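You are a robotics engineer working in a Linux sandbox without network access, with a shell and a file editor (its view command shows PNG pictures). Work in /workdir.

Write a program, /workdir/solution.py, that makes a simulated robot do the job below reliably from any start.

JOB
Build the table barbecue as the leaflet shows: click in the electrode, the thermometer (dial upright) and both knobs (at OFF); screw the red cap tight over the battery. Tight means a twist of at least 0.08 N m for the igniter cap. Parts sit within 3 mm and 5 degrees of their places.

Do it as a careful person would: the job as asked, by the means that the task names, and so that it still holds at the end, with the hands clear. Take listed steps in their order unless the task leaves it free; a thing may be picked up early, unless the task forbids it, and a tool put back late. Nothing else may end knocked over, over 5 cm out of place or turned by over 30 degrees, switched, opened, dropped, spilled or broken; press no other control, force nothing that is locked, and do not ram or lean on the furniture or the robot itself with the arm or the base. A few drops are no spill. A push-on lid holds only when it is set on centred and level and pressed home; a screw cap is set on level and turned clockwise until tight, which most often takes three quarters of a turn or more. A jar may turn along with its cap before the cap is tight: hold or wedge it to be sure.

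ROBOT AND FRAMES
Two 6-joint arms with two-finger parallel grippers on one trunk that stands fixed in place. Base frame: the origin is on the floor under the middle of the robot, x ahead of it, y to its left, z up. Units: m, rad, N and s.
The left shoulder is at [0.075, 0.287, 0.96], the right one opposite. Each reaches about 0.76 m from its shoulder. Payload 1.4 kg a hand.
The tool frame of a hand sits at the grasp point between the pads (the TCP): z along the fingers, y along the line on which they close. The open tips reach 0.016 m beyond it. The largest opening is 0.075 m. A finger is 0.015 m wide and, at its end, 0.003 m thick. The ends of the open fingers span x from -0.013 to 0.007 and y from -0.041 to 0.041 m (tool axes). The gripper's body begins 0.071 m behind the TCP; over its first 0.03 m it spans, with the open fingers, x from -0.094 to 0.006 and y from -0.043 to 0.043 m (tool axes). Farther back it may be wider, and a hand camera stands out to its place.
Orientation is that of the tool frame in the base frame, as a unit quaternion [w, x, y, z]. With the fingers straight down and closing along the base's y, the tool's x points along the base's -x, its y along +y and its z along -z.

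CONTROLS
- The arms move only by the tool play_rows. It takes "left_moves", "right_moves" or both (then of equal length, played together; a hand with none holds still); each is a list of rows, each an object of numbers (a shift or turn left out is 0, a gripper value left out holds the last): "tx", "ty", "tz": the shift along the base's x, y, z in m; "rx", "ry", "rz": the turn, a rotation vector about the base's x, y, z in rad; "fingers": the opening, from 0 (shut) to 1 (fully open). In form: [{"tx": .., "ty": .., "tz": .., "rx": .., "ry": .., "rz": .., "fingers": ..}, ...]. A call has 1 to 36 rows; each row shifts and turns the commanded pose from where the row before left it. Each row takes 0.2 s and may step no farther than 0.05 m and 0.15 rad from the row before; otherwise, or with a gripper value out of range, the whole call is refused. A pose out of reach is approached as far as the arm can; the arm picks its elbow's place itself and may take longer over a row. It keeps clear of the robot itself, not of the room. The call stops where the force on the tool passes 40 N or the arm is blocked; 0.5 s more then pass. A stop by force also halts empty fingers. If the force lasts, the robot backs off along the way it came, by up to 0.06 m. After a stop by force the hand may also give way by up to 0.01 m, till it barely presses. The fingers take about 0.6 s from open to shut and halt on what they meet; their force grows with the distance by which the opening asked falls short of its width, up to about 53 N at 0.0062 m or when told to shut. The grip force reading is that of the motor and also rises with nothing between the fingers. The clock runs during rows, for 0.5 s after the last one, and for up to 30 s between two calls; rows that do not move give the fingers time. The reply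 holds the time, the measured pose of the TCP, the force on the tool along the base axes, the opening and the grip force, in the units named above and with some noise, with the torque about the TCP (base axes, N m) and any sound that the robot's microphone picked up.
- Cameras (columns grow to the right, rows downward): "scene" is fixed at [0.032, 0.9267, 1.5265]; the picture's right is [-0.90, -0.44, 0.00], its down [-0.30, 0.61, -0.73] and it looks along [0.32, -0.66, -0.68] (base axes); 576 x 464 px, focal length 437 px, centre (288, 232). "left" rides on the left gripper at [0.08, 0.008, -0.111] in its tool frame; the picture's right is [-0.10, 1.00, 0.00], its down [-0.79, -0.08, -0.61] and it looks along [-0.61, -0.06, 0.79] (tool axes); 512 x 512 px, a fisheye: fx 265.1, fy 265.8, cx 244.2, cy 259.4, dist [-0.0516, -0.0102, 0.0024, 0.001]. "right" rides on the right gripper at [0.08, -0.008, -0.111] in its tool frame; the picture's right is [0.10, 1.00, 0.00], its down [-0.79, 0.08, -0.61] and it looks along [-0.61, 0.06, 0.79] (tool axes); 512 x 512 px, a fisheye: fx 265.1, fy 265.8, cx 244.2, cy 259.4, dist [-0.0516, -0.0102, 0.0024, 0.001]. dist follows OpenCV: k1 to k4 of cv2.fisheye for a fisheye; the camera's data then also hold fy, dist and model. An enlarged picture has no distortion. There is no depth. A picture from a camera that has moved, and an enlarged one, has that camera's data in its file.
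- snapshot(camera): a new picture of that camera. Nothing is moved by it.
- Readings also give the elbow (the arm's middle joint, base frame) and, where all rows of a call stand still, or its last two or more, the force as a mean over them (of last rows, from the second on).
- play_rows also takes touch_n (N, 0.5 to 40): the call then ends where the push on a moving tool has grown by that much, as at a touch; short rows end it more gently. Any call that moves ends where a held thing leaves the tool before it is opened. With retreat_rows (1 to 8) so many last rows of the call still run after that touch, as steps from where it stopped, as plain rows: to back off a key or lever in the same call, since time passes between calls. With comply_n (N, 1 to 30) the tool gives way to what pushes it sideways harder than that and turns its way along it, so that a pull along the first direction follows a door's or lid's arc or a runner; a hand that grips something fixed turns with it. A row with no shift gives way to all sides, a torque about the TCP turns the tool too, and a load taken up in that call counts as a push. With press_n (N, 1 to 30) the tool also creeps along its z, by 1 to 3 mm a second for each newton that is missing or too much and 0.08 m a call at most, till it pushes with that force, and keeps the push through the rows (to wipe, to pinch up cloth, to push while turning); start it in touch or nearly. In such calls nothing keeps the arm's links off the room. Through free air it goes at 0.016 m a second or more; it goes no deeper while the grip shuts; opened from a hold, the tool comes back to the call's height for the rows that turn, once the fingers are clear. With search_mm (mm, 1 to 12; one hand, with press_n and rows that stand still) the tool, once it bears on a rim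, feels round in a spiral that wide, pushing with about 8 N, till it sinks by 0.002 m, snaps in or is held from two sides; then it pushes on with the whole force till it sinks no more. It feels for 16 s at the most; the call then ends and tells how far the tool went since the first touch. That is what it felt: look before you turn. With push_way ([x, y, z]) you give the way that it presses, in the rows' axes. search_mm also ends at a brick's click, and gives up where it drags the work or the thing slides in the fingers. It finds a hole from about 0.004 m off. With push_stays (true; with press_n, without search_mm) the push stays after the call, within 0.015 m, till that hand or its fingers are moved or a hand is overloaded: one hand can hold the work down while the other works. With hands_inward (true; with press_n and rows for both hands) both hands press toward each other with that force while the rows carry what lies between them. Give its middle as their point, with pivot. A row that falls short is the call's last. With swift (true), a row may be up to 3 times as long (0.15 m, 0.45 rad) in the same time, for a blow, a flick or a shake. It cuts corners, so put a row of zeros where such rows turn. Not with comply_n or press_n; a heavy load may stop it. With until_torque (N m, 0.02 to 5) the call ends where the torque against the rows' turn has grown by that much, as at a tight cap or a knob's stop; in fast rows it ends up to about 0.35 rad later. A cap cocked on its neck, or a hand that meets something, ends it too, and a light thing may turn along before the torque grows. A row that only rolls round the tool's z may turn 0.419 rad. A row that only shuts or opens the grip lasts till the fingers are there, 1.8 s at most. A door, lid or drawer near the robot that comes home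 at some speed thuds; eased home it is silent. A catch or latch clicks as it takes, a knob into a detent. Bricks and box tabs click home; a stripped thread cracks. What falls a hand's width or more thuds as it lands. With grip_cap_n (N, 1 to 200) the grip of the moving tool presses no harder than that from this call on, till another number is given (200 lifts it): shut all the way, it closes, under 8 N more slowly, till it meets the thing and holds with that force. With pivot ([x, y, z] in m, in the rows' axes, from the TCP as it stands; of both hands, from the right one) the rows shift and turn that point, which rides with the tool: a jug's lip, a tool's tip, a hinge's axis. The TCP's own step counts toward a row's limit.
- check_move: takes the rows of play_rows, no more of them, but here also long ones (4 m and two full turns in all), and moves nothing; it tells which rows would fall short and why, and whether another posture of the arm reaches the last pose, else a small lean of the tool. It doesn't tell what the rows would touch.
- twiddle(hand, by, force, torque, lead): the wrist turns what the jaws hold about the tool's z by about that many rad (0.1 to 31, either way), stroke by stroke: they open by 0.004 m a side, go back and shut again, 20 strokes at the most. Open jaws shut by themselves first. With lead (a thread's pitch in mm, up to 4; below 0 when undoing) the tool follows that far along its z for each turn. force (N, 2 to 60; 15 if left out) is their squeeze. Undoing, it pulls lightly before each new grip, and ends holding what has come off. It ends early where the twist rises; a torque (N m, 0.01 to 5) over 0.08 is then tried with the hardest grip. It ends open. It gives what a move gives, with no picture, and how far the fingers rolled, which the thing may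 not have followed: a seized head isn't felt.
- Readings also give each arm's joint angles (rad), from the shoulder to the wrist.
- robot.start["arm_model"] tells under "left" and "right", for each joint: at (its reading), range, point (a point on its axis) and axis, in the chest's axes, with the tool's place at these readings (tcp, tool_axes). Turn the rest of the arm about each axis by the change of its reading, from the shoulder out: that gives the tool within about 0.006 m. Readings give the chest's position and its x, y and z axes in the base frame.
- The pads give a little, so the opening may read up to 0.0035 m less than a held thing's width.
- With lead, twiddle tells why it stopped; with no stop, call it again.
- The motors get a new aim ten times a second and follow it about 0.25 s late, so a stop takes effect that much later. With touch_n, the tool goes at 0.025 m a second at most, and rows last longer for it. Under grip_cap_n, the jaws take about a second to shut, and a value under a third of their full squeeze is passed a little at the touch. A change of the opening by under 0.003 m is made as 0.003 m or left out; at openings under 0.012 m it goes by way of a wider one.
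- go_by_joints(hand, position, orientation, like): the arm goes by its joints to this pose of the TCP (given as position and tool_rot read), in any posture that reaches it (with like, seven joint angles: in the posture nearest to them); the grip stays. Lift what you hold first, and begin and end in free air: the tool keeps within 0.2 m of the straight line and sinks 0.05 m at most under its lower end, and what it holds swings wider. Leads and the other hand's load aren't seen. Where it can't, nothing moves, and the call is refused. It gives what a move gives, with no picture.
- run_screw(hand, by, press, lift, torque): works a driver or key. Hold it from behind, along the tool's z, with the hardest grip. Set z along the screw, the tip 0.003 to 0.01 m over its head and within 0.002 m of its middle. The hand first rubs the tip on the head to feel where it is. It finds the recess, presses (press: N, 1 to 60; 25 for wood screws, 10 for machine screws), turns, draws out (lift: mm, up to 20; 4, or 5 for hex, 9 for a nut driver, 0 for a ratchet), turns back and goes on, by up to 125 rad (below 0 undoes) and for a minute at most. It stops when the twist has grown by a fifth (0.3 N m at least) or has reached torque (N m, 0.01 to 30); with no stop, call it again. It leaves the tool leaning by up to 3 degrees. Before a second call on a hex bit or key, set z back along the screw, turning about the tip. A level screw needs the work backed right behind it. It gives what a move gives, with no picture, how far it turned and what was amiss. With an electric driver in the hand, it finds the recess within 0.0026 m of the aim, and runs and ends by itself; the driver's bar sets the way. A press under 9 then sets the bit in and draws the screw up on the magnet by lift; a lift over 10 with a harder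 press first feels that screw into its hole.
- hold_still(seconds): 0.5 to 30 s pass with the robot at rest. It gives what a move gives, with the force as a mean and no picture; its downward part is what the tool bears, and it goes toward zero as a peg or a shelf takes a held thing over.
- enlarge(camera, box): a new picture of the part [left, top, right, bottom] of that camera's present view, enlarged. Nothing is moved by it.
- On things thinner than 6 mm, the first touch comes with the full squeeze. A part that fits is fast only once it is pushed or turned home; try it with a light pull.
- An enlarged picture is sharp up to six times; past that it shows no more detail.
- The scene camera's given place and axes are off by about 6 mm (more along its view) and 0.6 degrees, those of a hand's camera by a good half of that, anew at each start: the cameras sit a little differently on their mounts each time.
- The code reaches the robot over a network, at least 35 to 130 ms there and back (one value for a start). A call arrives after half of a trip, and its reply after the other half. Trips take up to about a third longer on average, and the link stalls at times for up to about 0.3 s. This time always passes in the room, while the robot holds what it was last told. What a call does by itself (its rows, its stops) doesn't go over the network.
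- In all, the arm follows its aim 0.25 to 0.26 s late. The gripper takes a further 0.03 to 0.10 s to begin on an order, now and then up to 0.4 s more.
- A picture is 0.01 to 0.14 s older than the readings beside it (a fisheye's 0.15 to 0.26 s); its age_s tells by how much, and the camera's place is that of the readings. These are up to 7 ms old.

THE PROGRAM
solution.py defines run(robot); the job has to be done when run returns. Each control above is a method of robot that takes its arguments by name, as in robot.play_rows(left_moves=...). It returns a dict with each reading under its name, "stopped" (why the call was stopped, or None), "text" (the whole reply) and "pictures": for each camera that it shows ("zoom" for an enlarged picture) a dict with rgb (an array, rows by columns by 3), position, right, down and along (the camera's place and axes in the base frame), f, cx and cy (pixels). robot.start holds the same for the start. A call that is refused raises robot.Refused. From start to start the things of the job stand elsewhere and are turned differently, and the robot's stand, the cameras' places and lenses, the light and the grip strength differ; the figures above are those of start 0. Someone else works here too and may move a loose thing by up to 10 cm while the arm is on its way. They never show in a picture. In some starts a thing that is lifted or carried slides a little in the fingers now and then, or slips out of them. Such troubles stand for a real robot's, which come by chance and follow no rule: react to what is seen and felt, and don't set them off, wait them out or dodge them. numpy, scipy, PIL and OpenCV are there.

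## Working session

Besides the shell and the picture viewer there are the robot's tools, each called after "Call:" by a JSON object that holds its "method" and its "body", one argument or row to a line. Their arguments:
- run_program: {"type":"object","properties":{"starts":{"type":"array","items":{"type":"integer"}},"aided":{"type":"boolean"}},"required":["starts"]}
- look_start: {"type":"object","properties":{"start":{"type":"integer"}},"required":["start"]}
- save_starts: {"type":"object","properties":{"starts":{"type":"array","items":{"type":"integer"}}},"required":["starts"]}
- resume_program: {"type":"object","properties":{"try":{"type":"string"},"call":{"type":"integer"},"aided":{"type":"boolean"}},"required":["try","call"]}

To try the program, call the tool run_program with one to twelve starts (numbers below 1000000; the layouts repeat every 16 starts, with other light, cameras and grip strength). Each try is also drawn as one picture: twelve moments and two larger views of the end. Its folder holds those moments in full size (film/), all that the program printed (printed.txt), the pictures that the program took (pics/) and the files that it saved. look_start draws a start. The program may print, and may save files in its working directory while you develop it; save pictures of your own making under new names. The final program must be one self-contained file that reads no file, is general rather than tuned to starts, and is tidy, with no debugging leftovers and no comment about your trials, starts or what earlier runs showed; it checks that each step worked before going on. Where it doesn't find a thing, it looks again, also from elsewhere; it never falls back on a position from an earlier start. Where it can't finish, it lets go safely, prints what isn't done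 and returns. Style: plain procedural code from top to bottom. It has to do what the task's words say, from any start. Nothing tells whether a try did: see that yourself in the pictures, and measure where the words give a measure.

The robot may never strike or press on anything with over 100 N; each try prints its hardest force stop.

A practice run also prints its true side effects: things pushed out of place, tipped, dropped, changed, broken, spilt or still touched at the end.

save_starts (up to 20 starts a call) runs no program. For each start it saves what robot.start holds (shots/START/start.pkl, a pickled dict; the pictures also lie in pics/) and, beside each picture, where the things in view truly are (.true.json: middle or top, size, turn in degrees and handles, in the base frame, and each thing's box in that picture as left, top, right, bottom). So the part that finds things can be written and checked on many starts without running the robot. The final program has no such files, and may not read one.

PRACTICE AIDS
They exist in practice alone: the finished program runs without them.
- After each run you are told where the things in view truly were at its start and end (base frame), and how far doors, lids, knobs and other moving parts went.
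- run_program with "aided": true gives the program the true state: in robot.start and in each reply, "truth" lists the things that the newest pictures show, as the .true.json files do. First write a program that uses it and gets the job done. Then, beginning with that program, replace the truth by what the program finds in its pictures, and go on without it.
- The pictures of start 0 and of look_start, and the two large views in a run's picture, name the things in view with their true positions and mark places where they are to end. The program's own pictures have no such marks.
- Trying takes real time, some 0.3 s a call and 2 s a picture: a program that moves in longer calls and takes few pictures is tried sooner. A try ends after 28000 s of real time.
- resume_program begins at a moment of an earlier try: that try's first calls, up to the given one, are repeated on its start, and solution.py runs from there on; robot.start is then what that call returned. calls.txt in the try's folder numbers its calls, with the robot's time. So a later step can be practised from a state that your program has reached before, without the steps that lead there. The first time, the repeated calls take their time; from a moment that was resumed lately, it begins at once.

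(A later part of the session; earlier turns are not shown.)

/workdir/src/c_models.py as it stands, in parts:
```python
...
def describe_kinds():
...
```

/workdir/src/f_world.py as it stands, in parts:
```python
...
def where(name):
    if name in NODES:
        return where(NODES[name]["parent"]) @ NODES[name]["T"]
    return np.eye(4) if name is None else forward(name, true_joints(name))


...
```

```bash
cd /workdir && cat src/g_motion.py src/h_sight.py
```

```text
# ---------------------------------------------------------------- moving an arm

RIG = {}
FRICTION = np.array([0.03, 0.13, 0.02, 0.32, 0.28, 0.4]) * DEG
SLAB = shell([block(0, 0, 2000, 2000, -500, 0, "table")], 9000)
TRUNK = shell([block(30, 0, 135, 440, 760, 858, "hand"), block(-55, 0, 45, 45, 840, 1600, "hand")]
              + [lathe([(66, 840), (66, 1000)], "hand", 60, y, sides=12) for y in (-300, 300)], 9000)
LINK_RADIUS = 0.028
CUPBOARD = shell([block(-100, -500, 165, 500, 440, 1200, "green")], 9000)
PARKED = {"left": pose(pointing(0.8), (0.22, 0.48, 0.97)), "right": pose(pointing(-0.8), (0.23, -0.49, 0.87))}


class Trouble(Exception):
    """A step did not go as planned."""


def call(control, **arguments):
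    reply = getattr(RIG["robot"], control)(**arguments)
    note_readings(reply)
    return reply


def row_of(step):
    return dict(zip(("tx", "ty", "tz", "rx", "ry", "rz"), np.asarray(step, float).tolist()))


def play(hand, rows, **options):
    """Plays rows, in as many calls as it takes, and tells why they were stopped, if they were."""
    for first in range(0, len(rows), 36):
        stopped = call("play_rows", **{hand + "_moves": rows[first:first + 36]}, **options)["stopped"]
        if stopped:
            ARMS[hand]["lead"][:] = 0
            return stopped
    return None


def set_fingers(hand, gap, squeeze=200, wait=1):
    play(hand, [{"fingers": float(np.clip(gap / WIDEST, 0, 1))}] + [{}] * wait, grip_cap_n=squeeze)


def drive(hand, path, pace=1.0, wait=1, gap=None, **options):
    """Goes through these true joint angles; each joint is led by as much as its friction holds it back."""
    arm, commands = ARMS[hand], []
    lead = arm["lead"]
    for k, q in enumerate(path):
        if k:
            ahead = path[min(k + 3, len(path) - 1)] - path[k - 1]
            lead = np.where(abs(ahead) > 0.3 * FRICTION, np.sign(ahead) * FRICTION, lead)
        commands.append(forward(hand, q - joint_errors(hand, q)[0] + lead - arm["lead"]))
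    arm["lead"] = lead
    rows, last = [], commands[0]
    for T, following in zip(commands[1:], commands[2:] + [None]):
        if following is None or row_share(step_to(last, following)) > pace:
            step = step_to(last, T)
            count = 1 + int(row_share(step) / pace)
            rows += [row_of(step / count)] * count
            last = T
    if gap is not None:
        rows[0] = dict(rows[0], fingers=min(gap / WIDEST, 1.0))
    return play(hand, rows + [{}] * wait, **options)


def row_share(step):
    return max(norm(step[:3]) / 0.045, norm(step[3:]) / 0.14)


def straight(hand, aim):
    """The joint angles along a straight line of the tool."""
    start = where(hand)
    step = step_to(start, aim)
    path = joints_for(hand, np.array([nudge(start, step * t) for t in np.linspace(0, 1, 2 + int(4 * row_share(step)))]))
    if np.isnan(path).any():
        raise Trouble("out of reach")
    return path


def glide(hand, aim, pace=0.5, **options):
    return drive(hand, straight(hand, aim), pace, **options)


def miss_of(hand, aim, points):
    """How far these points of the tool are from where the aim would put them; height counts less."""
    return norm((carry(aim, points) - carry(where(hand), points)) * (1, 1, 0.35)).max()


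def correct(hand, aim, points, gain=1.0, pace=0.4, **options):
    """One short move to the aim. Wrist joints that are nearly right stay, and the big joints make up for them."""
    q = true_joints(hand)
    step = straight(hand, aim)[-1] - q
    left = np.r_[0, 0, 0, np.where(abs(step[3:]) < 0.3 * DEG, step[3:], 0)]
    J = joint_motion(hand, q, carry(aim, points).mean(0))[:3]
    step += np.r_[np.linalg.solve(J[:, :3], J @ left), 0, 0, 0] - left
    return drive(hand, [q, q + gain * step], pace, **options)


def home_in(hand, aim, points, tolerance, tries=6):
    """Small corrections until the tool is at the aim, or bears on something."""
    for _ in range(tries):
        if miss_of(hand, aim, points) < tolerance or norm(ARMS[hand]["force"]) > 7:
            break
        correct(hand, aim, points, 0.8)
    return miss_of(hand, aim, points) < tolerance


def lower(hand, aim, points, touch, stride=0.003):
    """Goes down to the aim in short strides that also take out the drift; tells whether it touched something."""
    height = (carry(where(hand), points) - carry(aim, points))[:, 2].mean()
    for left in np.linspace(height, 0, 1 + max(1, round(height / stride)))[1:]:
        if correct(hand, raised(aim, left), points, 1, 0.03, touch_n=touch) or ARMS[hand]["force"][2] > touch + 1:
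            return True
    return False


def room_bodies():
    """The wall that the leaflet's stand is backed against, and the cupboard that hangs on it."""
    x, y, z = where("stand")[:3, 3]
    return [(SLAB, pose(rot_y(-np.pi / 2), (x + 0.06, y, z))), (CUPBOARD, shift(x, y - 0.48, z))]


def obstacles(*apart):
    """All that stands in the room, but for these things and what the hands carry."""
    bodies = [(kind_of(name)["shell"], where(name)) for name in things() if name not in apart and not holder_of(name)]
    return bodies + room_bodies() + [(TRUNK, np.eye(4))]


def hand_body(hand):
    return hand_at(ARMS[hand]["gap"])["shell"], where(hand)


def arm_dots(hand, postures):
    """Dots on the hand, on what it carries and round the wrist and the forearm, for each posture."""
    dots = hand_at(ARMS[hand]["gap"])["shell"]["dots"][::2]
    load = load_of(hand)
    if load:
        held = kind_of(load)["shell"]["dots"]
        dots = np.vstack([dots, carry(NODES[load]["T"], held[::1 + len(held) // 300])])
    ball = unit(np.array(list(itertools.product((-1, 0, 1), repeat=3)), float))[::2]
    result = []
    for q in postures:
        points, axes, T = arm_chain(hand, q)
        links = np.vstack([forearm_points(hand, q), points[4] - np.outer((0.03, 0.07), axes[4]) * SIDE[hand]])
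        result.append(np.vstack([carry(T, dots), (links[:, None] + LINK_RADIUS * ball).reshape(-1, 3)]))
    return np.array(result)


def route(hand, goal, margin):
    """Joint angles along a free way to this posture: direct, or else from two random trees that grow together."""
    start = true_joints(hand)
    bodies = obstacles() + [(SLAB, where("table")), hand_body(other(hand))]
    reach = np.array([0.5, 0.5, 0.4, 0.25, 0.2, 0.15])
    ends = [(q, clearance(arm_dots(hand, [q]), bodies)[0]) for q in (start, goal)]

    def between(a, b):
        return np.linspace(a, b, 2 + int(norm((b - a) * reach) / 0.01))

    def free(postures):
        needed = np.min([min(room * 0.75, room - MM) + 0.15 * norm((postures - q) * reach) for q, room in ends], 0)
        return (clearance(arm_dots(hand, postures), bodies, margin + MM) >= np.minimum(needed, margin)).all()

    def open_way(a, b):
        postures = between(a, b)[1:]
        return all(free(postures[k::4]) for k in (2, 0, 1, 3) if k < len(postures))

    def over(q, height):
        """A posture with the tool at least this high, drawn in towards the shoulder if it has to be."""
        T = forward(hand, q)
        inward = unit((arm_base(hand) - T[:3, 3]) * (1, 1, 0))
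        ups = joints_for(hand, np.array([shift(*inward * d) @ raised(T, max(height - T[2, 3], 0)) for d in np.arange(8) / 100]))
        return ups[np.argmax(np.minimum(arm_room(hand, ups), 0.06))]

    plain = [[start, goal]] + [[start, over(start, h), over(goal, h), goal] for h in table_height() + np.arange(0.08, 0.3, 0.04)]
    way = next((way for way in plain if arm_room(hand, np.array(way[1:])).min() > 0
                and all(open_way(a, b) for a, b in zip(way, way[1:]))), None)
    pick = np.random.default_rng(0)
    trees = [[[start]], [[goal]]]
    for turn in range(500):
        if way:
            break
        own, far = trees[turn % 2], trees[1 - turn % 2]
        towards = start + pick.random() * (goal - start) + pick.standard_normal(6) * 0.5 - (0, 0.3, 0, 0, 0, 0)
        branch = min(own, key=lambda chain: norm((chain[-1] - towards) * reach))
        step = towards - branch[-1]
        q = branch[-1] + step * min(1, pick.choice((0.02, 0.06, 0.15)) / norm(step * reach))
        if arm_room(hand, q) > 0.04 and open_way(branch[-1], q):
            own.append(branch + [q])
            facing = min(far, key=lambda chain: norm((chain[-1] - q) * reach))
            if open_way(q, facing[-1]):
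                way = (own[-1] + facing[::-1])[::-1 if turn % 2 else 1]
    if not way:
        if margin < 0.01:
            raise Trouble("no free way")
        return route(hand, goal, margin * 0.6)
    legs, k = [], 0
    while k < len(way) - 1:
        last = next(j for j in range(len(way) - 1, k, -1) if j == k + 1 or open_way(way[k], way[j]))
        legs.append(between(way[k], way[last]))
        k = last
    return legs


def arm_room(hand, q):
    return joint_room(q - ARMS[hand]["errors"][ZEROS])


def travel(hand, aim, alone=True, gap=None):
    """Takes the tool to a pose in free air; the other arm first gets out of the way."""
    if alone and norm(where(other(hand))[:3, 3] - PARKED[other(hand)][:3, 3]) > 0.04:
        travel(other(hand), PARKED[other(hand)], False)
    goal = joints_for(hand, aim)
    if arm_room(hand, goal) < 0:
        raise Trouble("out of reach")
    for leg in route(hand, goal, 0.02):
        if drive(hand, leg, 0.6 if load_of(hand) else 0.9, 1, gap):
            raise Trouble("the arm met something on its way")
    if row_share(step_to(where(hand), aim)) > 0.6:
        raise Trouble("the arm fell short")


# ---------------------------------------------------------------- looking at things that are known


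def picture(hand, around=None):
    """A new picture of a hand's camera, enlarged about these points if any are given."""
    camera = hand + " camera"
    if around is None:
        lens = RIG["robot"].snapshot(camera=hand)["pictures"][hand]
    else:
        pixels = project(ARMS[hand]["lens"], carry(inverse(where(camera)), around))
        middle, half = (pixels.max(0) + pixels.min(0)) / 2, max(np.ptp(pixels, axis=0).max() / 2 + 10, 36)
        box = np.r_[np.clip(middle - half, 0, 472), np.clip(middle + half, 40, 512)]
        lens = RIG["robot"].enlarge(camera=hand, box=[int(v) for v in box])["pictures"]["zoom"]
    note_pose(hand, camera_pose(lens) @ inverse(ARMS[hand]["mount"]))
    return dict(lens, hand=hand, q=ARMS[hand]["q"], gap=ARMS[hand]["gap"])


def in_the_way(*apart):
    """The meshes that may hide something."""
    return ([(kind_of(name)["mesh"], where(name)) for name in things() if name not in apart]
            + [(hand_at(ARMS[hand]["gap"])["mesh"], where(hand)) for hand in HANDS])


def mesh_error(name, camera):
    """A mesh that is a little too large or too small is seen at a wrong distance."""
    return np.c_[doubt(0.15, 0.15, 0.15, 0.15), np.r_[0.005 * (middle_of(name) - where(camera)[:3, 3]), 0, 0, 0]]


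def sight(name, lens, spread, tries=1):
    """Fits a thing to a picture, from the believed pose and from others about it, without changing the belief."""
    views, T, others = [(lens, where(lens["hand"] + " camera"))], where(name), in_the_way(name)
    steps = np.random.default_rng(0).standard_normal((tries, 6)) * (np.arange(tries) > 0)[:, None] @ spread.T
    fits = [fit(views, kind_of(name)["mesh"], nudge(T, step), spread * (0.7 if tries > 1 else 1), others, 4) for step in steps]
    return max(fits, key=lambda result: result["score"] * (result["count"] > 0.6 * fits[0]["count"]))


def observe(name, lens, boldness=1.0, tries=1):
    """Corrects the belief by a thing in a picture; None if too little of it is in view, else whether it was there.

    The search allows for the thing having wandered, and if it has, what was known of its pose is given up."""
    camera, node = lens["hand"] + " camera", NODES[name]
    known = spread_against(name, camera)
    wander = both(where(node["parent"])[:3, :3]) @ node["wander"] * boldness
    result = sight(name, lens, root_of(known @ known.T + wander @ wander.T), tries)
    if result["count"] < 40:
        return None
    if result["score"] < 0.45:
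        return False
    error = mesh_error(name, camera)
    step = step_to(where(name), result["T"])
    cov = known @ known.T + error @ error.T
    if step @ result["info"] @ np.linalg.solve(np.eye(6) + cov @ result["info"], step) > 25:
        loosen(name, node["wander"] * boldness)
    take_fit(name, camera, result, error)
    return True


def corners_of(name):
    body = kind_of(name)["shell"]
    return carry(where(name), np.stack(np.meshgrid(*zip(body["low"], body["high"])), -1).reshape(-1, 3))


def find_own_fingers(hand, lens):
    camera = hand + " camera"
    result = fit([(lens, where(camera))], solid(finger_pieces(ARMS[hand]["gap"])), where(hand),
                 spread_against(hand, camera), [(solid(WRIST_PIECES[:2]), where(hand))], rounds=5)
    if result["score"] > 0.45:
        take_fit(hand, camera, result, doubt(0.3, 0.3, 0.3, 0.3))
    return result["score"]


def view_of(hand, point, turn=0.0, distances=(0.3, 0.26, 0.22, 0.34)):
    """A free pose of the tool from which its camera sees this point, as nearly from above as may be."""
    bodies = obstacles() + [(SLAB, raised(where("table"), 0.11))]
    heading = np.arctan2(*(point - arm_base(hand))[1::-1]) + turn
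    for pitch, distance in itertools.product(np.arange(0, 1, 0.1), distances):
        R = pointing(heading, pitch)
        T = pose(R, point - R @ (ARMS[hand]["mount"][:3, 3] + distance * np.array([-0.17, 0, 0.985])))
        q = joints_for(hand, T)
        if arm_room(hand, q) > 0.12 and clearance(arm_dots(hand, [q]), bodies, 0.04)[0] > 0.03:
            return T
    raise Trouble("no view of it")
```

```bash
cd /workdir && cat src/j_plan.py src/k_handle.py
```

```text
# ---------------------------------------------------------------- choosing hands and grips

NEVER = 1e3
REGRIP = 2.0


def alike(facts, T):
    """The poses in which a thing has the same shape as in T; a round thing on its side keeps its y axis level."""
    if facts["turns"] == ROUND and abs(T[2, 2]) < 0.9:
        level = np.arctan2(T[2, 1], T[2, 0])
        return np.array([T @ spin(level), T @ spin(level + np.pi)])
    return np.array([T @ spin(2 * np.pi * k / facts["turns"]) for k in range(facts["turns"])])


def lift_at(T):
    """How far a thing at this pose is raised straight up before it travels."""
    x, y, z = carry(inverse(where("firebox")), T[:3, 3])
    return max(0.13 - z, 0.035 * (z > 0.12), 0.02) if abs(x) < 0.13 and abs(y) < 0.085 else 0.03


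def reach_costs(tools, lift):
    """For each hand, what it costs to hold its tool at each of these poses and lifted from it."""
    costs = []
    for hand in HANDS:
        low, high = joints_for(hand, tools), joints_for(hand, raised(tools, lift))
        room = np.minimum(arm_room(hand, low), arm_room(hand, high))
        cost = np.where(room > 0.05, (np.maximum(0.25 - room, 0) / 0.14) ** 2, NEVER)
        fine = cost < NEVER
        if fine.any():
            cost[fine] += crowding(clearance(forearm_points(hand, high[fine]), room_bodies(), 0.07) - LINK_RADIUS, 0.03)
        costs.append(cost)
    return np.array(costs)


def crowding(room, plenty):
    return np.where(room > 0.6 * MM, 3 * (np.maximum(plenty - room, 0) / plenty) ** 2, NEVER)


def hand_crowding(tools, gap, bodies):
    """What it costs to have the hand at these poses, or a little over them, among these bodies."""
    dots = hand_at(gap)["shell"]["dots"]
    steps = np.array([tools, raised(tools, 0.012)])
    tips = dots[:, 2] > -0.03
    return (crowding(clearance(carry(steps, dots[tips]), bodies, 4 * MM).min(0), 4 * MM)
            + crowding(clearance(carry(steps, dots[~tips]), bodies, 10 * MM).min(0) - MM, 9 * MM))


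def hold_costs(ways, widths, poses, bodies=None):
    """What it costs each hand to hold a thing in each way at each pose; without bodies, only the table is minded."""
    tools = poses[None] @ ways[:, None]
    costs = np.zeros((2,) + tools.shape[:2])
    for width in np.unique(widths):
        same = widths == width
        hull = hand_at(width + 7 * MM)["hull"]
        heights = tools[same][..., 2, :3] @ hull.T + tools[same][..., 2, 3:] - table_height()
        costs[:, same] = np.where(heights.min(-1) > 0.5 * MM,
                                  crowding(heights[..., hull[:, 2] < -0.03].min(-1) - MM, 9 * MM), NEVER)
        worth = same[:, None] & (costs[0] < NEVER)
        costs[:, worth] += reach_costs(tools[worth], lift_at(poses[0]))
        worth &= costs.min(0) < NEVER
        if bodies is not None and worth.any():
            costs[:, worth] += hand_crowding(tools[worth], width + 7 * MM, bodies)
    return costs


def spare_spots(name):
    """Free poses where a thing can be set down for a new grip, as (host, pose in it, price)."""
    facts = kind_of(name)
    area = ConvexHull(RIG["tabletop"]).equations
    grid = np.array([(x, y) for x in np.arange(0.24, 0.56, 0.025) for y in np.arange(-0.22, 0.6, 0.025)])
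    grid = grid[(grid @ area[:, :2].T + area[:, 2]).max(1) < -0.01]
    favourite = (0.4, 0.5) if name == "hood" else (0.36, 0)
    bodies, spots, dots = obstacles(name), [], facts["shell"]["dots"][::3]
    for rest in facts["rests"]:
        if rest[2, 2] < -0.9:
            continue
        for yaw in np.arange(0, 360 / facts["turns"] if rest[2, 2] > 0.9 else 360, 15) * DEG:
            poses = np.array([shift(x, y, 0) @ spin(yaw) @ rest for x, y in grid])
            points = carry(where("table") @ poses, dots)
            inside = -(points[..., :2] @ area[:, :2].T + area[:, 2]).max((1, 2))
            room = np.minimum(clearance(points, bodies, 0.04), inside + 0.025)
            price = 2 * (1 - room / 0.04) ** 2 + (norm(grid - favourite) / 0.25) ** 2 + NEVER * (room < 0.01)
            for _ in range(6):
                best = price.argmin()
                if price[best] < NEVER:
                    spots.append(("table", poses[best], price[best]))
                price = np.where(norm(grid - grid[best]) < 0.045, NEVER, price)
    if name == "electrode":
        spots += [("firebox", shift(x * MM, -0.13, 0.095), 0.0) for x in (-108, -45, 45, 108)]
    return spots


def plan_move(name, host, seats):
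    """Chooses the hand, the way to hold the thing and where to take it: to a seat, or to a spot for a new grip."""
    facts, held, bodies = kind_of(name), holder_of(name), obstacles(name)
    ways, points, widths, own = facts["tools"], facts["points"], facts["widths"], facts["costs"]
    if held:
        node = NODES[name]
        ways, points = np.vstack([ways, inverse(node["T"])[None]]), np.vstack([points, node["point"]])
        widths, own = np.r_[widths, node["width"]], np.r_[own, NEVER]
        starts, first = where(name)[None], np.full((2, len(ways), 1), NEVER)
        first[HANDS.index(held), -1] = 0
    else:
        starts = alike(facts, where(name))
        first = hold_costs(ways, widths, starts, bodies) + own[:, None]
    goals = np.vstack([alike(facts, seat) for seat in seats])
    last = hold_costs(ways, widths, where(host) @ goals, bodies)
    stops = [dict(host=host, poses=goals, costs=last, price=0.0, exact=True)]

    def best_way():
        """The cheapest chain of grips: its cost, its first hand and way, and its stops."""
        at = np.array([stop["costs"].min(2).ravel() for stop in stops])
        onward = np.r_[0, np.full(len(stops) - 1, NEVER)]
        for _ in range(2 * (len(stops) > 1)):
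            leaving = at + np.tile(own, 2) + (at + onward[:, None]).min(0)
            onward[1:] = leaving.min(1)[1:] + [stop["price"] + REGRIP for stop in stops[1:]]
        total = at + onward[:, None] + first.min(2).ravel()
        stop, grip = np.unravel_index(total.argmin(), total.shape)
        chain = [stop]
        while chain[-1] and len(chain) < 3:
            chain.append((at + onward[:, None])[:, leaving[chain[-1]].argmin()].argmin())
        return total.min(), divmod(grip, len(ways)), [stops[k] for k in chain]

    cost, (side, way), chain = best_way()
    if cost > REGRIP + 1 and first.min() < NEVER and last.min() < NEVER:
        for spot_host, T, price in spare_spots(name):
            poses = alike(facts, T)
            stops.append(dict(host=spot_host, poses=poses, costs=hold_costs(ways, widths, where(spot_host) @ poses),
                              price=price, exact=False))
        for _ in range(80):
            cost, (side, way), chain = best_way()
            if cost >= NEVER or all(stop["exact"] for stop in chain):
                break
            for stop in chain:
                if not stop["exact"]:
                    stop.update(exact=True, costs=hold_costs(ways, widths, where(stop["host"]) @ stop["poses"], bodies))
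    turn = inverse(where(name)) @ starts[first[side, way].argmin()]
    return dict(hand=HANDS[side], tool=turn @ ways[way], point=carry(turn, points[way]), width=widths[way], cost=cost,
                host=chain[0]["host"], pose=chain[0]["poses"][chain[0]["costs"][side, way].argmin()] @ inverse(turn),
                seated=chain[0] is stops[0])


# ---------------------------------------------------------------- taking and laying down

ON_TABLE = doubt(3, 0, 0, 3)
SEATED = doubt(1, 1, 1, 1)


def look_at(name, hand):
    """A wide picture for the surroundings and the thing; whether it is where it is believed to be."""
    lens = picture(hand)
    observe("firebox", lens)
    return observe(name, lens)


def look_closely(name, hand):
    return observe(name, picture(hand, corners_of(name)))


def opening_for(name, plan):
    """The widest opening, up to the usual one, that the neighbours leave room for."""
    tools, bodies = (where(name) @ plan["tool"])[None], obstacles(name)
    gaps = plan["width"] + np.linspace(kind_of(name)["slack"], 7 * MM, 4)
    return gaps[np.argmin([hand_crowding(tools, gap, bodies)[0] + 0.15 * k for k, gap in enumerate(gaps)])]


def way_out(hand, T, lift, gap, name):
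    """Two poses that lead from T into the open: a little up, then up and aside if there is more room that way."""
    dots, bodies = hand_at(gap)["shell"]["dots"], obstacles(name)
    if holder_of(name):
        dots = np.vstack([dots, carry(NODES[name]["T"], kind_of(name)["shell"]["dots"][::2])])
    first = raised(T, min(lift, 0.012))
    asides = [(0, 0)] + [(r * np.cos(a), r * np.sin(a)) for r in (0.008, 0.018) for a in np.arange(8) * np.pi / 4]
    ends = np.array([shift(x, y, lift) @ T for x, y in asides])
    room = np.minimum(clearance(carry(ends, dots), bodies, 0.012), clearance(carry((first + ends) / 2, dots), bodies, 0.012))
    reach = np.minimum(arm_room(hand, joints_for(hand, ends)), 0.1)
    return first, ends[np.argmax(room + 0.2 * reach - 0.25 * norm(np.array(asides)))]


def take(name, plan):
    hand, gap = plan["hand"], opening_for(name, plan)
    pad = carry(inverse(plan["tool"]), plan["point"])[None]

    def approach():
        T = where(name) @ plan["tool"]
        return (T,) + way_out(hand, T, lift_at(where(name)), gap, name)

    travel(hand, approach()[2], gap=gap)
    if not look_at(name, hand) or not look_closely(name, hand):
        raise Trouble("it is not where it was")
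    home_in(hand, approach()[2], pad, 2 * MM, 2)
    glide(hand, approach()[1], 0.2, touch_n=8, wait=2)
    look_closely(name, hand)
    T, low, high = approach()
    home_in(hand, low, pad, MM, 2)
    lower(hand, T, pad, 6, 0.005)
    home_in(hand, T, pad, 0.7 * MM, 2)
    look_closely(name, hand)
    set_fingers(hand, 0, kind_of(name)["squeeze"])
    if abs(ARMS[hand]["gap"] - plan["width"]) > 5 * MM:
        set_fingers(hand, gap)
        glide(hand, low, 0.2, wait=0)
        glide(hand, high)
        raise Trouble("the fingers missed it")
    lift = lift_at(where(name))
    note_grip(name, hand, plan)
    for T in way_out(hand, where(hand), lift, ARMS[hand]["gap"], name):
        glide(hand, T, 0.25, wait=2)
    check_load(name, picture(hand, corners_of(name)))


def note_grip(name, hand, plan):
    """The jaws centre and square what they hold; it can still slide and turn between the pads."""
    T = inverse(where(hand)) @ where(name)
    point = carry(T, plan["point"]) * (1, 0, 1)
    R = rot(np.cross(T[:3, :3] @ plan["tool"][:3, 1], (0, 1, 0))) @ T[:3, :3]
    T = pose(R, point - R @ plan["point"])
    arm = lever(T[:3, 3] - point)
    set_node(name, hand, T, arm @ np.diag([MM, 0.5 * MM, MM, 1.5 * DEG, 2 * DEG, 1.5 * DEG]), point=plan["point"],
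             width=plan["width"], wander=arm @ np.diag([2 * MM, 0.3 * MM, 2 * MM, DEG, 4 * DEG, DEG]))


def check_load(name, lens):
    hand = holder_of(name)
    if ARMS[hand]["gap"] < NODES[name]["width"] - 6 * MM:
        raise Trouble("it slipped out")
    if observe(name, lens) is False and not observe(name, lens, 3):
        raise Trouble("it has shifted in the fingers")


def let_go(name, host, slack):
    hand = holder_of(name)
    reparent(name, host)
    set_fingers(hand, NODES[name]["width"] + slack)
    loosen(name, SEATED)
    NODES[name]["wander"] = SEATED
    for T in way_out(hand, where(hand), lift_at(where(name)), ARMS[hand]["gap"], name):
        glide(hand, T, 0.15, wait=2)


def tool_for(name, host, seat, height):
    """The tool's pose that holds the thing this high over a seat in the host's frame."""
    return raised(where(host) @ seat, height) @ inverse(NODES[name]["T"])


def set_down(name, host, seat):
    """Stands the held thing on a flat place."""
    hand = holder_of(name)
    travel(hand, tool_for(name, host, seat, 0.03))
    lens = picture(hand)
    observe("firebox", lens)
    check_load(name, lens)
    glide(hand, tool_for(name, host, seat, 0.008), 0.3)
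    home_in(hand, tool_for(name, host, seat, 0.008), NODES[name]["T"][None, :3, 3], 2 * MM, 2)
    glide(hand, tool_for(name, host, seat, -0.008), 0.03, touch_n=3)
    let_go(name, host, 9 * MM)
    T = NODES[name]["T"]
    T = pose(rot(np.cross(T[:3, :3] @ seat[2, :3], UP)) @ T[:3, :3], (T[0, 3], T[1, 3], seat[2, 3]))
    set_node(name, host, T, doubt(3, 0.1, 0.1, 3), wander=ON_TABLE)
    if not look_at(name, hand):
        raise Trouble("it is not where it was put")


def seat_at(x, y, z):
    return shift(x * MM, y * MM, z * MM)


# The seats in the host's frame, the heights over them at which the part is lined up, the points of it that count,
# the sideways tolerance there, and the force that presses it home.
SEATS = {
    "electrode": dict(seats=[seat_at(-52, 0, 39.3)], gates=[14], points=[(0, 0, 0)], tolerance=0.4, press=20),
    "cup": dict(seats=[seat_at(0, 1.1, 29.5)], gates=[12], points=[(0, -45, 0), (0, 45, 0)], tolerance=0.9, press=0),
    "burner": dict(seats=[seat_at(80, 0, 41), seat_at(-80, 0, 41)], gates=[14], points=[(0, -57, 0), (0, 57, 0)],
                   tolerance=0.7, press=0),
    "tent": dict(seats=[seat_at(x, 0, 68.7) for x in (0, 80, -80)], gates=[52, 32, 16], points=[(0, -74, 0), (0, 74, 0)],
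                 tolerance=0.7, press=0),
    "grate": dict(seats=[seat_at(x, 0, 97.5) for x in (-63, 63)], gates=[24], points=[(0, -78, 0), (0, 78, 0)],
                  tolerance=0.7, press=0),
    "knob": dict(seats=[seat_at(x, -122, 98) for x in (-80, 80)], gates=[15], points=[(0, 0, 0), (0, 8, 0)],
                 tolerance=0.4, press=20),
    "battery": dict(seats=[seat_at(0, -122, 62)], gates=[41], points=[(0, 0, 0)], tolerance=0.4, press=0),
    "cap": dict(seats=[seat_at(0, -122, 92)], gates=[22], points=[(0, 0, 0)], tolerance=0.5, press=0),
    "hood": dict(seats=[seat_at(0, 0, 108)], gates=[14], points=[(-100, 0, 0), (100, 0, 0)], tolerance=1.0, press=0),
    "thermometer": dict(seats=[seat_at(0, -36.4, 45)], gates=[27], points=[(0, 0, 0)], tolerance=0.4, press=20),
}


def host_of(name):
    return "hood" if name == "thermometer" else "firebox"


def look_at_seat(name, seat):
    hand, host = holder_of(name), host_of(name)
    lens = picture(hand)
    observe(host, lens)
    check_load(name, lens)
    if NODES[name]["kind"] in ("electrode", "knob", "battery", "cap", "thermometer"):
        lens = picture(hand, np.vstack([corners_of(name), carry(where(host) @ seat, [(0.02, 0.02, 0), (-0.02, -0.02, 0)])]))
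        observe(host, lens)
        check_load(name, lens)


def line_up(name, seat, height, rounds=3):
    """Looks and corrects in turn until the held part is over its seat."""
    hand, host, rule = holder_of(name), host_of(name), SEATS[NODES[name]["kind"]]
    for _ in range(rounds):
        look_at_seat(name, seat)
        points = carry(NODES[name]["T"], np.array(rule["points"]) * MM)
        aim = tool_for(name, host, seat, height)
        if miss_of(hand, aim, points) < rule["tolerance"] * MM * 1.3:
            return
        home_in(hand, aim, points, rule["tolerance"] * MM)


def seat_error(name, seat):
    return step_to(seat, inverse(where(host_of(name))) @ where(name))


def put_in(name, seat):
    hand, host, rule = holder_of(name), host_of(name), SEATS[NODES[name]["kind"]]
    lift = max(lift_at(where(host) @ seat), rule["gates"][0] * MM + 0.008)
    travel(hand, tool_for(name, host, seat, lift))
    look_at_seat(name, seat)
    for gate in rule["gates"]:
        glide(hand, tool_for(name, host, seat, gate * MM), 0.2, wait=2, touch_n=6)
        line_up(name, seat, gate * MM)
    lower(hand, tool_for(name, host, seat, -0.005), carry(NODES[name]["T"], np.array(rule["points"]) * MM), 4)
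    look_at_seat(name, seat)
    if rule["press"]:
        play(hand, [{}] * 15, press_n=rule["press"], push_way=[0, 0, -1])
        look_at_seat(name, seat)
    let_go(name, host, 6 * MM)
    look_at(name, hand)
    look_closely(name, hand)


def fit_part(name, seats):
    for _ in range(6):
        plan = plan_move(name, host_of(name), seats)
        if plan["cost"] >= NEVER:
            raise Trouble("no way to hold it")
        if not holder_of(name):
            take(name, plan)
        elif plan["seated"]:
            return put_in(name, plan["pose"])
        else:
            set_down(name, plan["host"], plan["pose"])
```

```bash
cd /workdir && cat dev/core.py dev/truth.py dev/fake.py dev/t12.py dev/cal.py lg; ls runs shots
```

```text
import os
os.environ['OPENBLAS_NUM_THREADS']='1'
import glob,pickle,time,sys,json
for _f in sorted(glob.glob('/workdir/src/[a-y]_*.py')): exec(compile(open(_f).read(),_f,'exec'))
np.set_printoptions(precision=4,suppress=True,linewidth=170)
def cpose(p): return pose(Rotation.from_matrix(np.array([p['right'],p['down'],p['along']]).T).as_matrix(),p['position'])
def draw(lens,bodies,sc=1.5,others=(),col=(255,0,255),crop=None,sp=3):
    im=cv2.resize(lens['rgb'],None,fx=sc,fy=sc,interpolation=cv2.INTER_CUBIC)
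    for i,(m,T) in enumerate(bodies):
        e=edge_points(lens,m,T,[b for j,b in enumerate(bodies) if j!=i]+list(others),sp)
        for u in e['pixel']:
            x,y=(u*sc).astype(int);im[y,x]=col
            if sc>1.4: im[y-1:y+1,x-1:x+1]=col
    return im
def sheet(ims,cols,out='/workdir/v/a.png',labels=None):
    h=max(i.shape[0] for i in ims);w=max(i.shape[1] for i in ims);M=np.zeros((h*((len(ims)+cols-1)//cols),w*cols,3),np.uint8)
    for k,i in enumerate(ims):
        i=np.ascontiguousarray(i)
        if labels: cv2.putText(i,str(labels[k]),(3,14),0,.45,(255,255,0))
        M[k//cols*h:k//cols*h+i.shape[0],k%cols*w:k%cols*w+i.shape[1]]=i
    cv2.imwrite(out,M[...,::-1])
def refine(build,p,groups,fixed=(),iters=8,scan=3.0,prior=2.0,pose_sd=(0.004,0.02),verbose=True,sp=4):
    """groups: dicts with views [(lens,C)], T, others; refines shape p and each T"""
    p=dict(p);keys=[k for k in p if k not in fixed];K=len(keys)
    for it in range(iters):
        M={}
        for arg in {v[2:] for g in groups for v in g['views']}:
            m=build(p,*arg);M[arg]=m,np.stack([(build({**p,k:p[k]+0.01},*arg)['points']-m['points'])/0.01 for k in keys],-1)
        data=[]
        for g in groups:
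            Js,Jp,pl,st=[],[],[],[]
            for lens,C,*arg in g['views']:
                m,dV=M[tuple(arg)]
                B=inverse(C);e=edge_points(lens,m,B@g['T'],[(a,B@S) for a,S in g.get('others',[])],sp)
                if len(e['P'])<5: continue
                J=pixel_motion(lens,e,C,g['T'][:3,3]);a,b=m['edges'][e['edge'],:2].T;s=e['share'][:,None,None]
                Js.append(np.einsum('ij,ijk->ik',J[:,:3]@g['T'][:3,:3],dV[a]*(1-s)+dV[b]*s));Jp.append(J)
                f=nearby_edges(lens,e,int(np.clip(np.median(norm(J[:,:3]))*scan*MM+3,6,40)),8);pl.append(f[0]);st.append(f[1])
            data.append([np.vstack(x) for x in (Js,Jp,pl,st)])
        Js=np.vstack([d[0] for d in data]);pl=np.vstack([d[2] for d in data]);st=np.vstack([d[3] for d in data])
        dp=np.zeros(K);cur=np.zeros(len(Js))
        if it<iters-2:
            for k in np.random.permutation(K):
                i=np.flatnonzero(abs(Js[:,k])>0.05)
                if len(i)<10: continue
                ts=np.linspace(-scan,scan,25)
                sc=[(st[i]*np.exp(-.5*((pl[i]-(cur[i]+Js[i,k]*t)[:,None])/1.2)**2)).max(1).mean()-0.002*t*t for t in ts]
                dp[k]=ts[np.argmax(sc)];cur+=Js[:,k]*dp[k]
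        dx=[np.zeros(6) for g in groups];W=np.diag(1/np.repeat(pose_sd,3)**2)
        for wd in (1.8,1.4,1.1,1,1):
            H=np.eye(K)/prior**2*10;r=np.zeros(K);back=[];tot=[]
            for (A,B,pl,st),x,g in zip(data,dx,groups):
                mt=st*np.exp(-.5*((pl-(A@dp+B@x)[:,None])/wd)**2);j=mt.argmax(1);w=mt[np.arange(len(j)),j];aim=pl[np.arange(len(j)),j];tot.append(w.mean())
                Hb=np.linalg.inv(B.T*w@B+g.get('W',W));AB=A.T*w@B;rb=B.T@(w*aim)
                H+=A.T*w@A-AB@Hb@AB.T;r+=A.T@(w*aim)-AB@Hb@rb;back.append((Hb,AB,rb))
            dp=np.linalg.solve(H,r);dx=[Hb@(rb-AB.T@dp) for Hb,AB,rb in back]
        for k,d in zip(keys,dp): p[k]=round(float(p[k]+d),2)
        for g,x,t in zip(groups,dx,tot): g['T']=nudge(g['T'],x);g['score']=t
        if verbose: print(it,round(np.mean(tot),3),round(min(tot),2),round(abs(dp).max(),2),end=' | ')
    print();print('dict('+','.join(f'{k}={v:g}' for k,v in p.items())+')')
    return p

def rpose(r,h): return pose(Rotation.from_quat(r[h+'_tool_rot'],scalar_first=True).as_matrix(),r[h+'_position'])
def camspread(C,T,dp=0.005,dr=0.03): return np.block([[np.eye(3)*dp,-skew(T[:3,3]-C[:3,3])*dr],[np.zeros((3,3)),np.eye(3)*dr]])

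def reset():
    NODES.clear();BELIEF['cov']=np.zeros((0,0))
    for h in HANDS: ARMS[h].clear();ARMS[h].update(errors=np.zeros(18),lead=np.zeros(6))
def read_of(h,q): return shift(*-ARMS[h]['errors'][FOOT])@forward(h,q)
def replay(l):
    h=l['hand'];ARMS[h]['gap']=l['gap'];note_pose(h,read_of(h,l['q']))
    if 'other' in l: note_pose(other(h),read_of(other(h),l['other']))
STAND={0:(.232,.028),1:(.257,.013),2:(.28,.02),3:(.243,-.015),4:(.261,-.03),5:(.22,.003),6:(.209,.008),7:(.287,-.02),8:(.25,.013),9:(.218,.02),10:(.222,-.018),11:(.241,.036),12:(.252,.002),13:(.248,-.026),14:(.233,.024),15:(.24,-.018)}
def all_truth(s):
    T={}
    for f in glob.glob(f'/workdir/shots/{s%16}/pics/*.true.json'):
        for t in json.load(open(f))['things']: T[t['name'],tuple(t['centre'])]=t
    return list(T.values())
def truth_kind(t): return {'tube':'burner','block':'rack'}.get(t['name'].split()[-1],t['name'].split()[-1])
def truth_pose(t):
    k=truth_kind(t);T=pose(rot_z(t['yaw']*DEG),[*t['centre'][:2],t['foot_top_z'][0]-.74])
    if k=='firebox': T=T@shift(0,.0305,0)
    if k=='knob': T=T@shift(0,-.001,0)
    if k in('electrode','thermometer','battery'): T=pose(rot_z(t['yaw']*DEG)@rot_y(t['tilt']*DEG),np.array(t['centre'])-[0,0,.74])@shift(0,0,-t['size'][2]/2)
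    return T
def enter_truth(tr,s,sd=1):
    cnt={}
    for t in tr:
        k=truth_kind(t);cnt[k]=cnt.get(k,0)+1;n=k+(f' {cnt[k]}' if k in('burner','tent','grate','knob') else '')
        set_node(n,'table',truth_pose(t),doubt(sd,.1,.05,sd),kind=k,wander=ON_TABLE if k!='firebox' else doubt(1.5,0,0,.7))
        if k=='firebox': set_node('stand','table',shift(t['centre'][0]+STAND[s%16][0],t['centre'][1]+STAND[s%16][1],0),doubt(8,0,0,.5),kind='stand',wander=doubt(0,0,0,0))
    RIG['tabletop']=np.vstack([corners_of(n)[:,:2] for n in things()])
# kinematic stand-in for the robot: checks plans and routes offline
import os;os.environ['OPENBLAS_NUM_THREADS']='1'
os.makedirs('/tmp/fake',exist_ok=True)
exec(open('/workdir/dev/rt.py').read())
class Fake:
    Refused=Exception
    def __init__(s,st): s.start=st;s.t=0;s.T={h:pose(Rotation.from_quat(st[h+'_tool_rot'],scalar_first=True).as_matrix(),st[h+'_position']) for h in HANDS};s.g={h:.075 for h in HANDS};s.low=(1,'')
    def play_rows(s,left_moves=(),right_moves=(),**o):
        stop=None
        for h,rows in zip(HANDS,(left_moves,right_moves)):
            for r in rows:
                st=np.array([r.get(k,0) for k in('tx','ty','tz','rx','ry','rz')]);assert norm(st[:3])<=.05 and norm(st[3:])<=.15
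                s.T[h]=nudge(s.T[h],st);s.t+=.2
                if 'fingers' in r: s.g[h]=r['fingers']*.075 or DEV['width']
                if joint_room(joints_for(h,s.T[h]))<0: print('LIMIT',h,joints_for(h,s.T[h]))
        rep=dict(stopped=stop,time_s=s.t)
        for h in HANDS:
            rep.update({h+'_position':s.T[h][:3,3],h+'_tool_rot':Rotation.from_matrix(s.T[h][:3,:3]).as_quat(scalar_first=True),h+'_joint angles':np.insert(joints_for(h,s.T[h]),2,0),h+'_finger_gap':s.g[h],h+'_force':[0,0,0],h+'_wrist_torque':[0,0,0],h+'_gripper_force':0})
        return rep
FRICTION[:]=0
def picture(h,around=None): return dict(hand=h)
def observe(*a,**k): return True
def save(t): pass
def tell(*a): pass
_take=take
def take(n,p): DEV['width']=p['width'];DEV['w']+=p['hand'][0];_take(n,p)
def fake_start(s):
    os.chdir('/tmp/fake');open('log.txt','w');st=pickle.load(open(f'/workdir/shots/{s}/start.pkl','rb'));RIG['robot']=Proxy(Fake(st));NODES.clear();BELIEF['cov']=np.zeros((0,0));begin_belief(st);enter_truth(all_truth(s),s)
if __name__=='__main__':
    describe_kinds();only=[a for a in sys.argv[1:] if not a.isdigit()]
    for s in [int(a) for a in sys.argv[1:] if a.isdigit()]:
        fake_start(s);o=[]
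        for k in SEATS:
            for n,seat in zip(things(k),SEATS[k]['seats']):
                t=time.time();DEV['w']=''
                try:
                    if not only or k in only: fit_part(n,[seat]);o.append(f"{n[:3]}:{DEV['w']}"+(f'({time.time()-t:.0f}s)' if time.time()-t>15 else ''))
                except Trouble as e: o.append(f"{n}:{DEV['w']} **{e}**")
                set_node(n,host_of(n),seat,SEATED)
        print(s,' '.join(o),f"robot {DEV['t']:.0f}s",flush=True)
exec(open('/workdir/dev/core.py').read());exec(open('/workdir/dev/truth.py').read())
describe_kinds()
only=[a for a in sys.argv[1:] if not a.isdigit()]
for s in [int(a) for a in sys.argv[1:] if a.isdigit()]:
    st=pickle.load(open(f'shots/{s}/start.pkl','rb'));begin_belief(st);enter_truth(all_truth(s),s)
    o=[]
    for k in SEATS:
        for n,seat in zip(things(k),SEATS[k]['seats']):
            t=time.time();w=n[:4]+n[-1]*n[-1].isdigit()+':'
            for i in range(3):
                if only and k not in only: break
                p=plan_move(n,host_of(n),[seat]);R=p['tool'][:3,:3]
                if i==0: c=p['cost']
                if c>=NEVER: w+='XXX';break
                w+=f"{p['hand'][0]}{np.degrees(np.arctan2(-R[2,0],-R[2,2])):.0f}"+('/' if abs(R[2,1])>.3 else '')
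                if p['seated']: w+=f'={c:.1f}';break
                w+='>' if p['host']=='table' else '^';set_node(n,p['host'],p['pose'],SEATED)
            if not only or k in only: o.append(w+(f'({time.time()-t:.0f}s)' if time.time()-t>6 else ''))
            set_node(n,host_of(n),seat,SEATED)
    print(s,' '.join(o),flush=True)
exec(open('/workdir/dev/core.py').read());exec(open('/workdir/dev/truth.py').read())
describe_kinds()
for S in map(int,sys.argv[1:]):
    D=pickle.load(open(f'runs/019_start{S}/survey.pkl','rb'));reset();begin_belief(D['start'])
    tr={}
    for t in D['truth']:
        if t['name'].split()[-1] in 'firebox cup tube tent grate battery hood electrode knob cap thermometer block'.split(): tr[t['name'],tuple(np.round(t['centre'],2))]=t
    enter_truth(tr.values(),S,.7);o=[]
    for n in things(): NODES[n]['wander']=doubt(0,0,0,0)
    for h in HANDS: find_own_fingers(h,dict(ARMS[h]['lens'],hand=h))
    rng=np.random.default_rng(0)
    for i,l in enumerate(D['pics']):
        replay(l);cam=l['hand']+' camera'
        if i in(0,5):
            sp=spread_against('firebox',cam);t=time.time()
            R=[fit([(l,where(cam))],KINDS['firebox']['mesh'],nudge(where('firebox'),sp@rng.standard_normal(6)*(k>0)),sp*.7,in_the_way('firebox'),5) for k in range(16)]
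            R.sort(key=lambda r:-r['score']);o.append(str(np.round([r['score']*100 for r in R]).astype(int))+f'{time.time()-t:.0f}s')
            take_fit('firebox',cam,R[0])
        for k in('firebox','cap','cup','hood','rack','knob','tent','burner','grate','stand'):
            for n in things(k): observe(n,l)
        find_own_fingers(l['hand'],l)
    out=[]
    for l in D['pics']:
        replay(l);cam=l['hand']+' camera'
        for k in('firebox','cap','cup','hood','rack','knob','tent','burner','grate'):
            for n in things(k): observe(n,l)
        l.pop('tones',None);out.append(dict(lens=l,C=where(cam),hands=[(ARMS[h]['gap'],where(h)) for h in HANDS]))
    pickle.dump(dict(views=out,things={n:(NODES[n]['kind'],where(n)) for n in things()},table=table_height(),start=D['start']),open(f'dev/cal{S}.pkl','wb'))
    print(S,len(things()),*o,'\n   ',*[f"{np.round(ARMS[h]['errors'][:9]/DEG,1)} {np.round(step_to(rpose(D['start'],h),forward(h,(q0:=joints_for(h,shift(*ARMS[h]['errors'][FOOT])@rpose(D['start'],h)))+joint_errors(h,q0)[0]))[:3]/MM)}" for h in HANDS],flush=True)
#!/bin/bash
# lg RUN [from] [to] : condensed log
f=$(ls -d /workdir/runs/$1*|head -1)/log.txt
awk -v a=${2:-0} -v b=${3:-99999} '($1+0>=a && $1+0<=b) || $1 !~ /^[0-9]+$/' $f | sed 's/  */ /g; s/\[ /[/g; s/ \]/]/g' | cut -c1-${W:-150}
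runs:
002_start0
003_start4
004_start0
005_start1
005_start14
005_start4
006_start12
007_start0
007_start7
008_start12
008_start14
009_start12
010_start23
010_start7
011_start7
012_start0
012_start1
013_start6
014_start6
015_start1
015_start4
015_start5
015_start6
016_start1
016_start6
017_start6
018_start6
019_start16
019_start17
019_start18
019_start19
019_start20
019_start21
019_start22
019_start24
019_start25
019_start28
019_start29
019_start30
020_start6
021_start6
022_start6
023_start6
024_start6

shots:
0
1
10
11
12
13
14
15
2
3
4
5
6
7
8
9
```

View /workdir/shots/6/pics/000_scene.png

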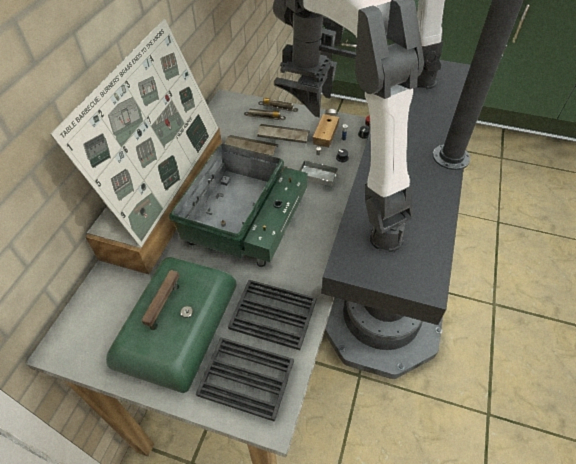

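```bash
cd /workdir && ./lg 024 165 193 | grep -v '  >' | tail -30; ls runs/024_start6 runs/024_start6/film
```

```text
 189 286 see firebox 189 W True 0.68 787 -0.3 0.3 0.3 |0.0 0.0 0.1
 189 286 see burner 1 189 W True 0.60 200 0.1 -0.4 -0.7 |-0.7 -0.5 -0.4
 190 286 see burner 1 190 Z True 0.69 260 0.1 0.1 0.1 |1.0 -0.1 -0.0
 190 286 SEAT burner 1 believed 0.3 -1.0 -0.2 |1.3 0.2 -0.2 true [-0.5 -0.3 1.] tilt 0 yaw 0
 190 286 SAVE put burner 1 real 164
 190 286 TAKE burner 2 right cost 4.2
 190 286 TRAVEL right [478. -216. 788.] tilt 5
 190 286 TRAVEL left [220. 480. 970.] tilt 0
 191 291 . play l 13 [220.8 485.8 970.8] F [1.3 2.3 1.7] g 0.026 
 192 294 . play r 7 [414.3 -516. 791.4] F [-4.1 1.6 0.4] g 0.034 
 193 296 . play r 8 [480.9 -332. 807.7] F [-3.2 1.6 -1.3] g 0.034 {'stopped': 'stopped in row 8 (right hand): the arm was blocked; the commanded pose 
 193 296 TROUBLE travel the arm met something on its way
 193 296 TROUBLE take the arm met something on its way
 193 296 Traceback (most recent call last):
 File "<string>", line 103, in dev_run
 File "solution.py", line 5, in job
 for n,seat in zip(things(k),SEATS[k]['seats']): fit_part(n,[seat])
 ~~~~~~~~^^^^^^^^^^
 File "/workdir/src/k_handle.py", line 201, in fit_part
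 take(name, plan)
 ~~~~^^^^^^^^^^^^
 File "<string>", line 27, in w
 File "/workdir/src/k_handle.py", line 46, in take
 travel(hand, approach()[2], gap=gap)
 ~~~~~~^^^^^^^^^^^^^^^^^^^^^^^^^^^^^^
 File "<string>", line 27, in w
 File "/workdir/src/g_motion.py", line 214, in travel
 raise Trouble("the arm met something on its way")
<run_path>.Trouble: the arm met something on its way

runs/024_start6:
calls.txt
film
film.png
log.txt
ov
pics
printed.txt
solution.py
st

runs/024_start6/film:
00_0s.png
01_24s.png
02_46s.png
03_66s.png
04_82s.png
05_100s.png
06_126s.png
07_150s.png
08_181s.png
09_214s.png
10_252s.png
11_296s.png
```

View /workdir/runs/024_start6/film/11_296s.png

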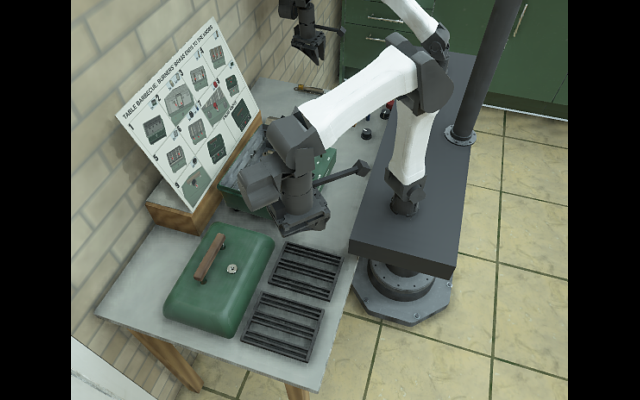

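```bash
cd /workdir && tail -3 runs/024_start6/calls.txt | cut -c1-600; cat > /tmp/a.py <<'E'
exec(open('/workdir/dev/core.py').read())
describe_kinds()
d=pickle.load(open('runs/024_start6/st/190.pkl','rb'))
for k,v in d.items(): globals()[k].update(v)
print(where('stand')[:3,3],where('firebox')[:3,3],where('burner 2')[:3,3],ARMS['right']['errors'])
E
python /tmp/a.py
```

```text
191 290.7 s play_rows
192 293.7 s play_rows
193 295.8 s play_rows
[0.616  0.262  0.7408] [0.4378 0.2535 0.7409] [ 0.477  -0.216   0.7408] [-0.0045  0.0031  0.0033 -0.0732  0.0008  0.0389 -0.0007  0.0008  0.     -0.      0.      0.      0.      0.     -0.     -0.0177  0.0001  0.0023]
```

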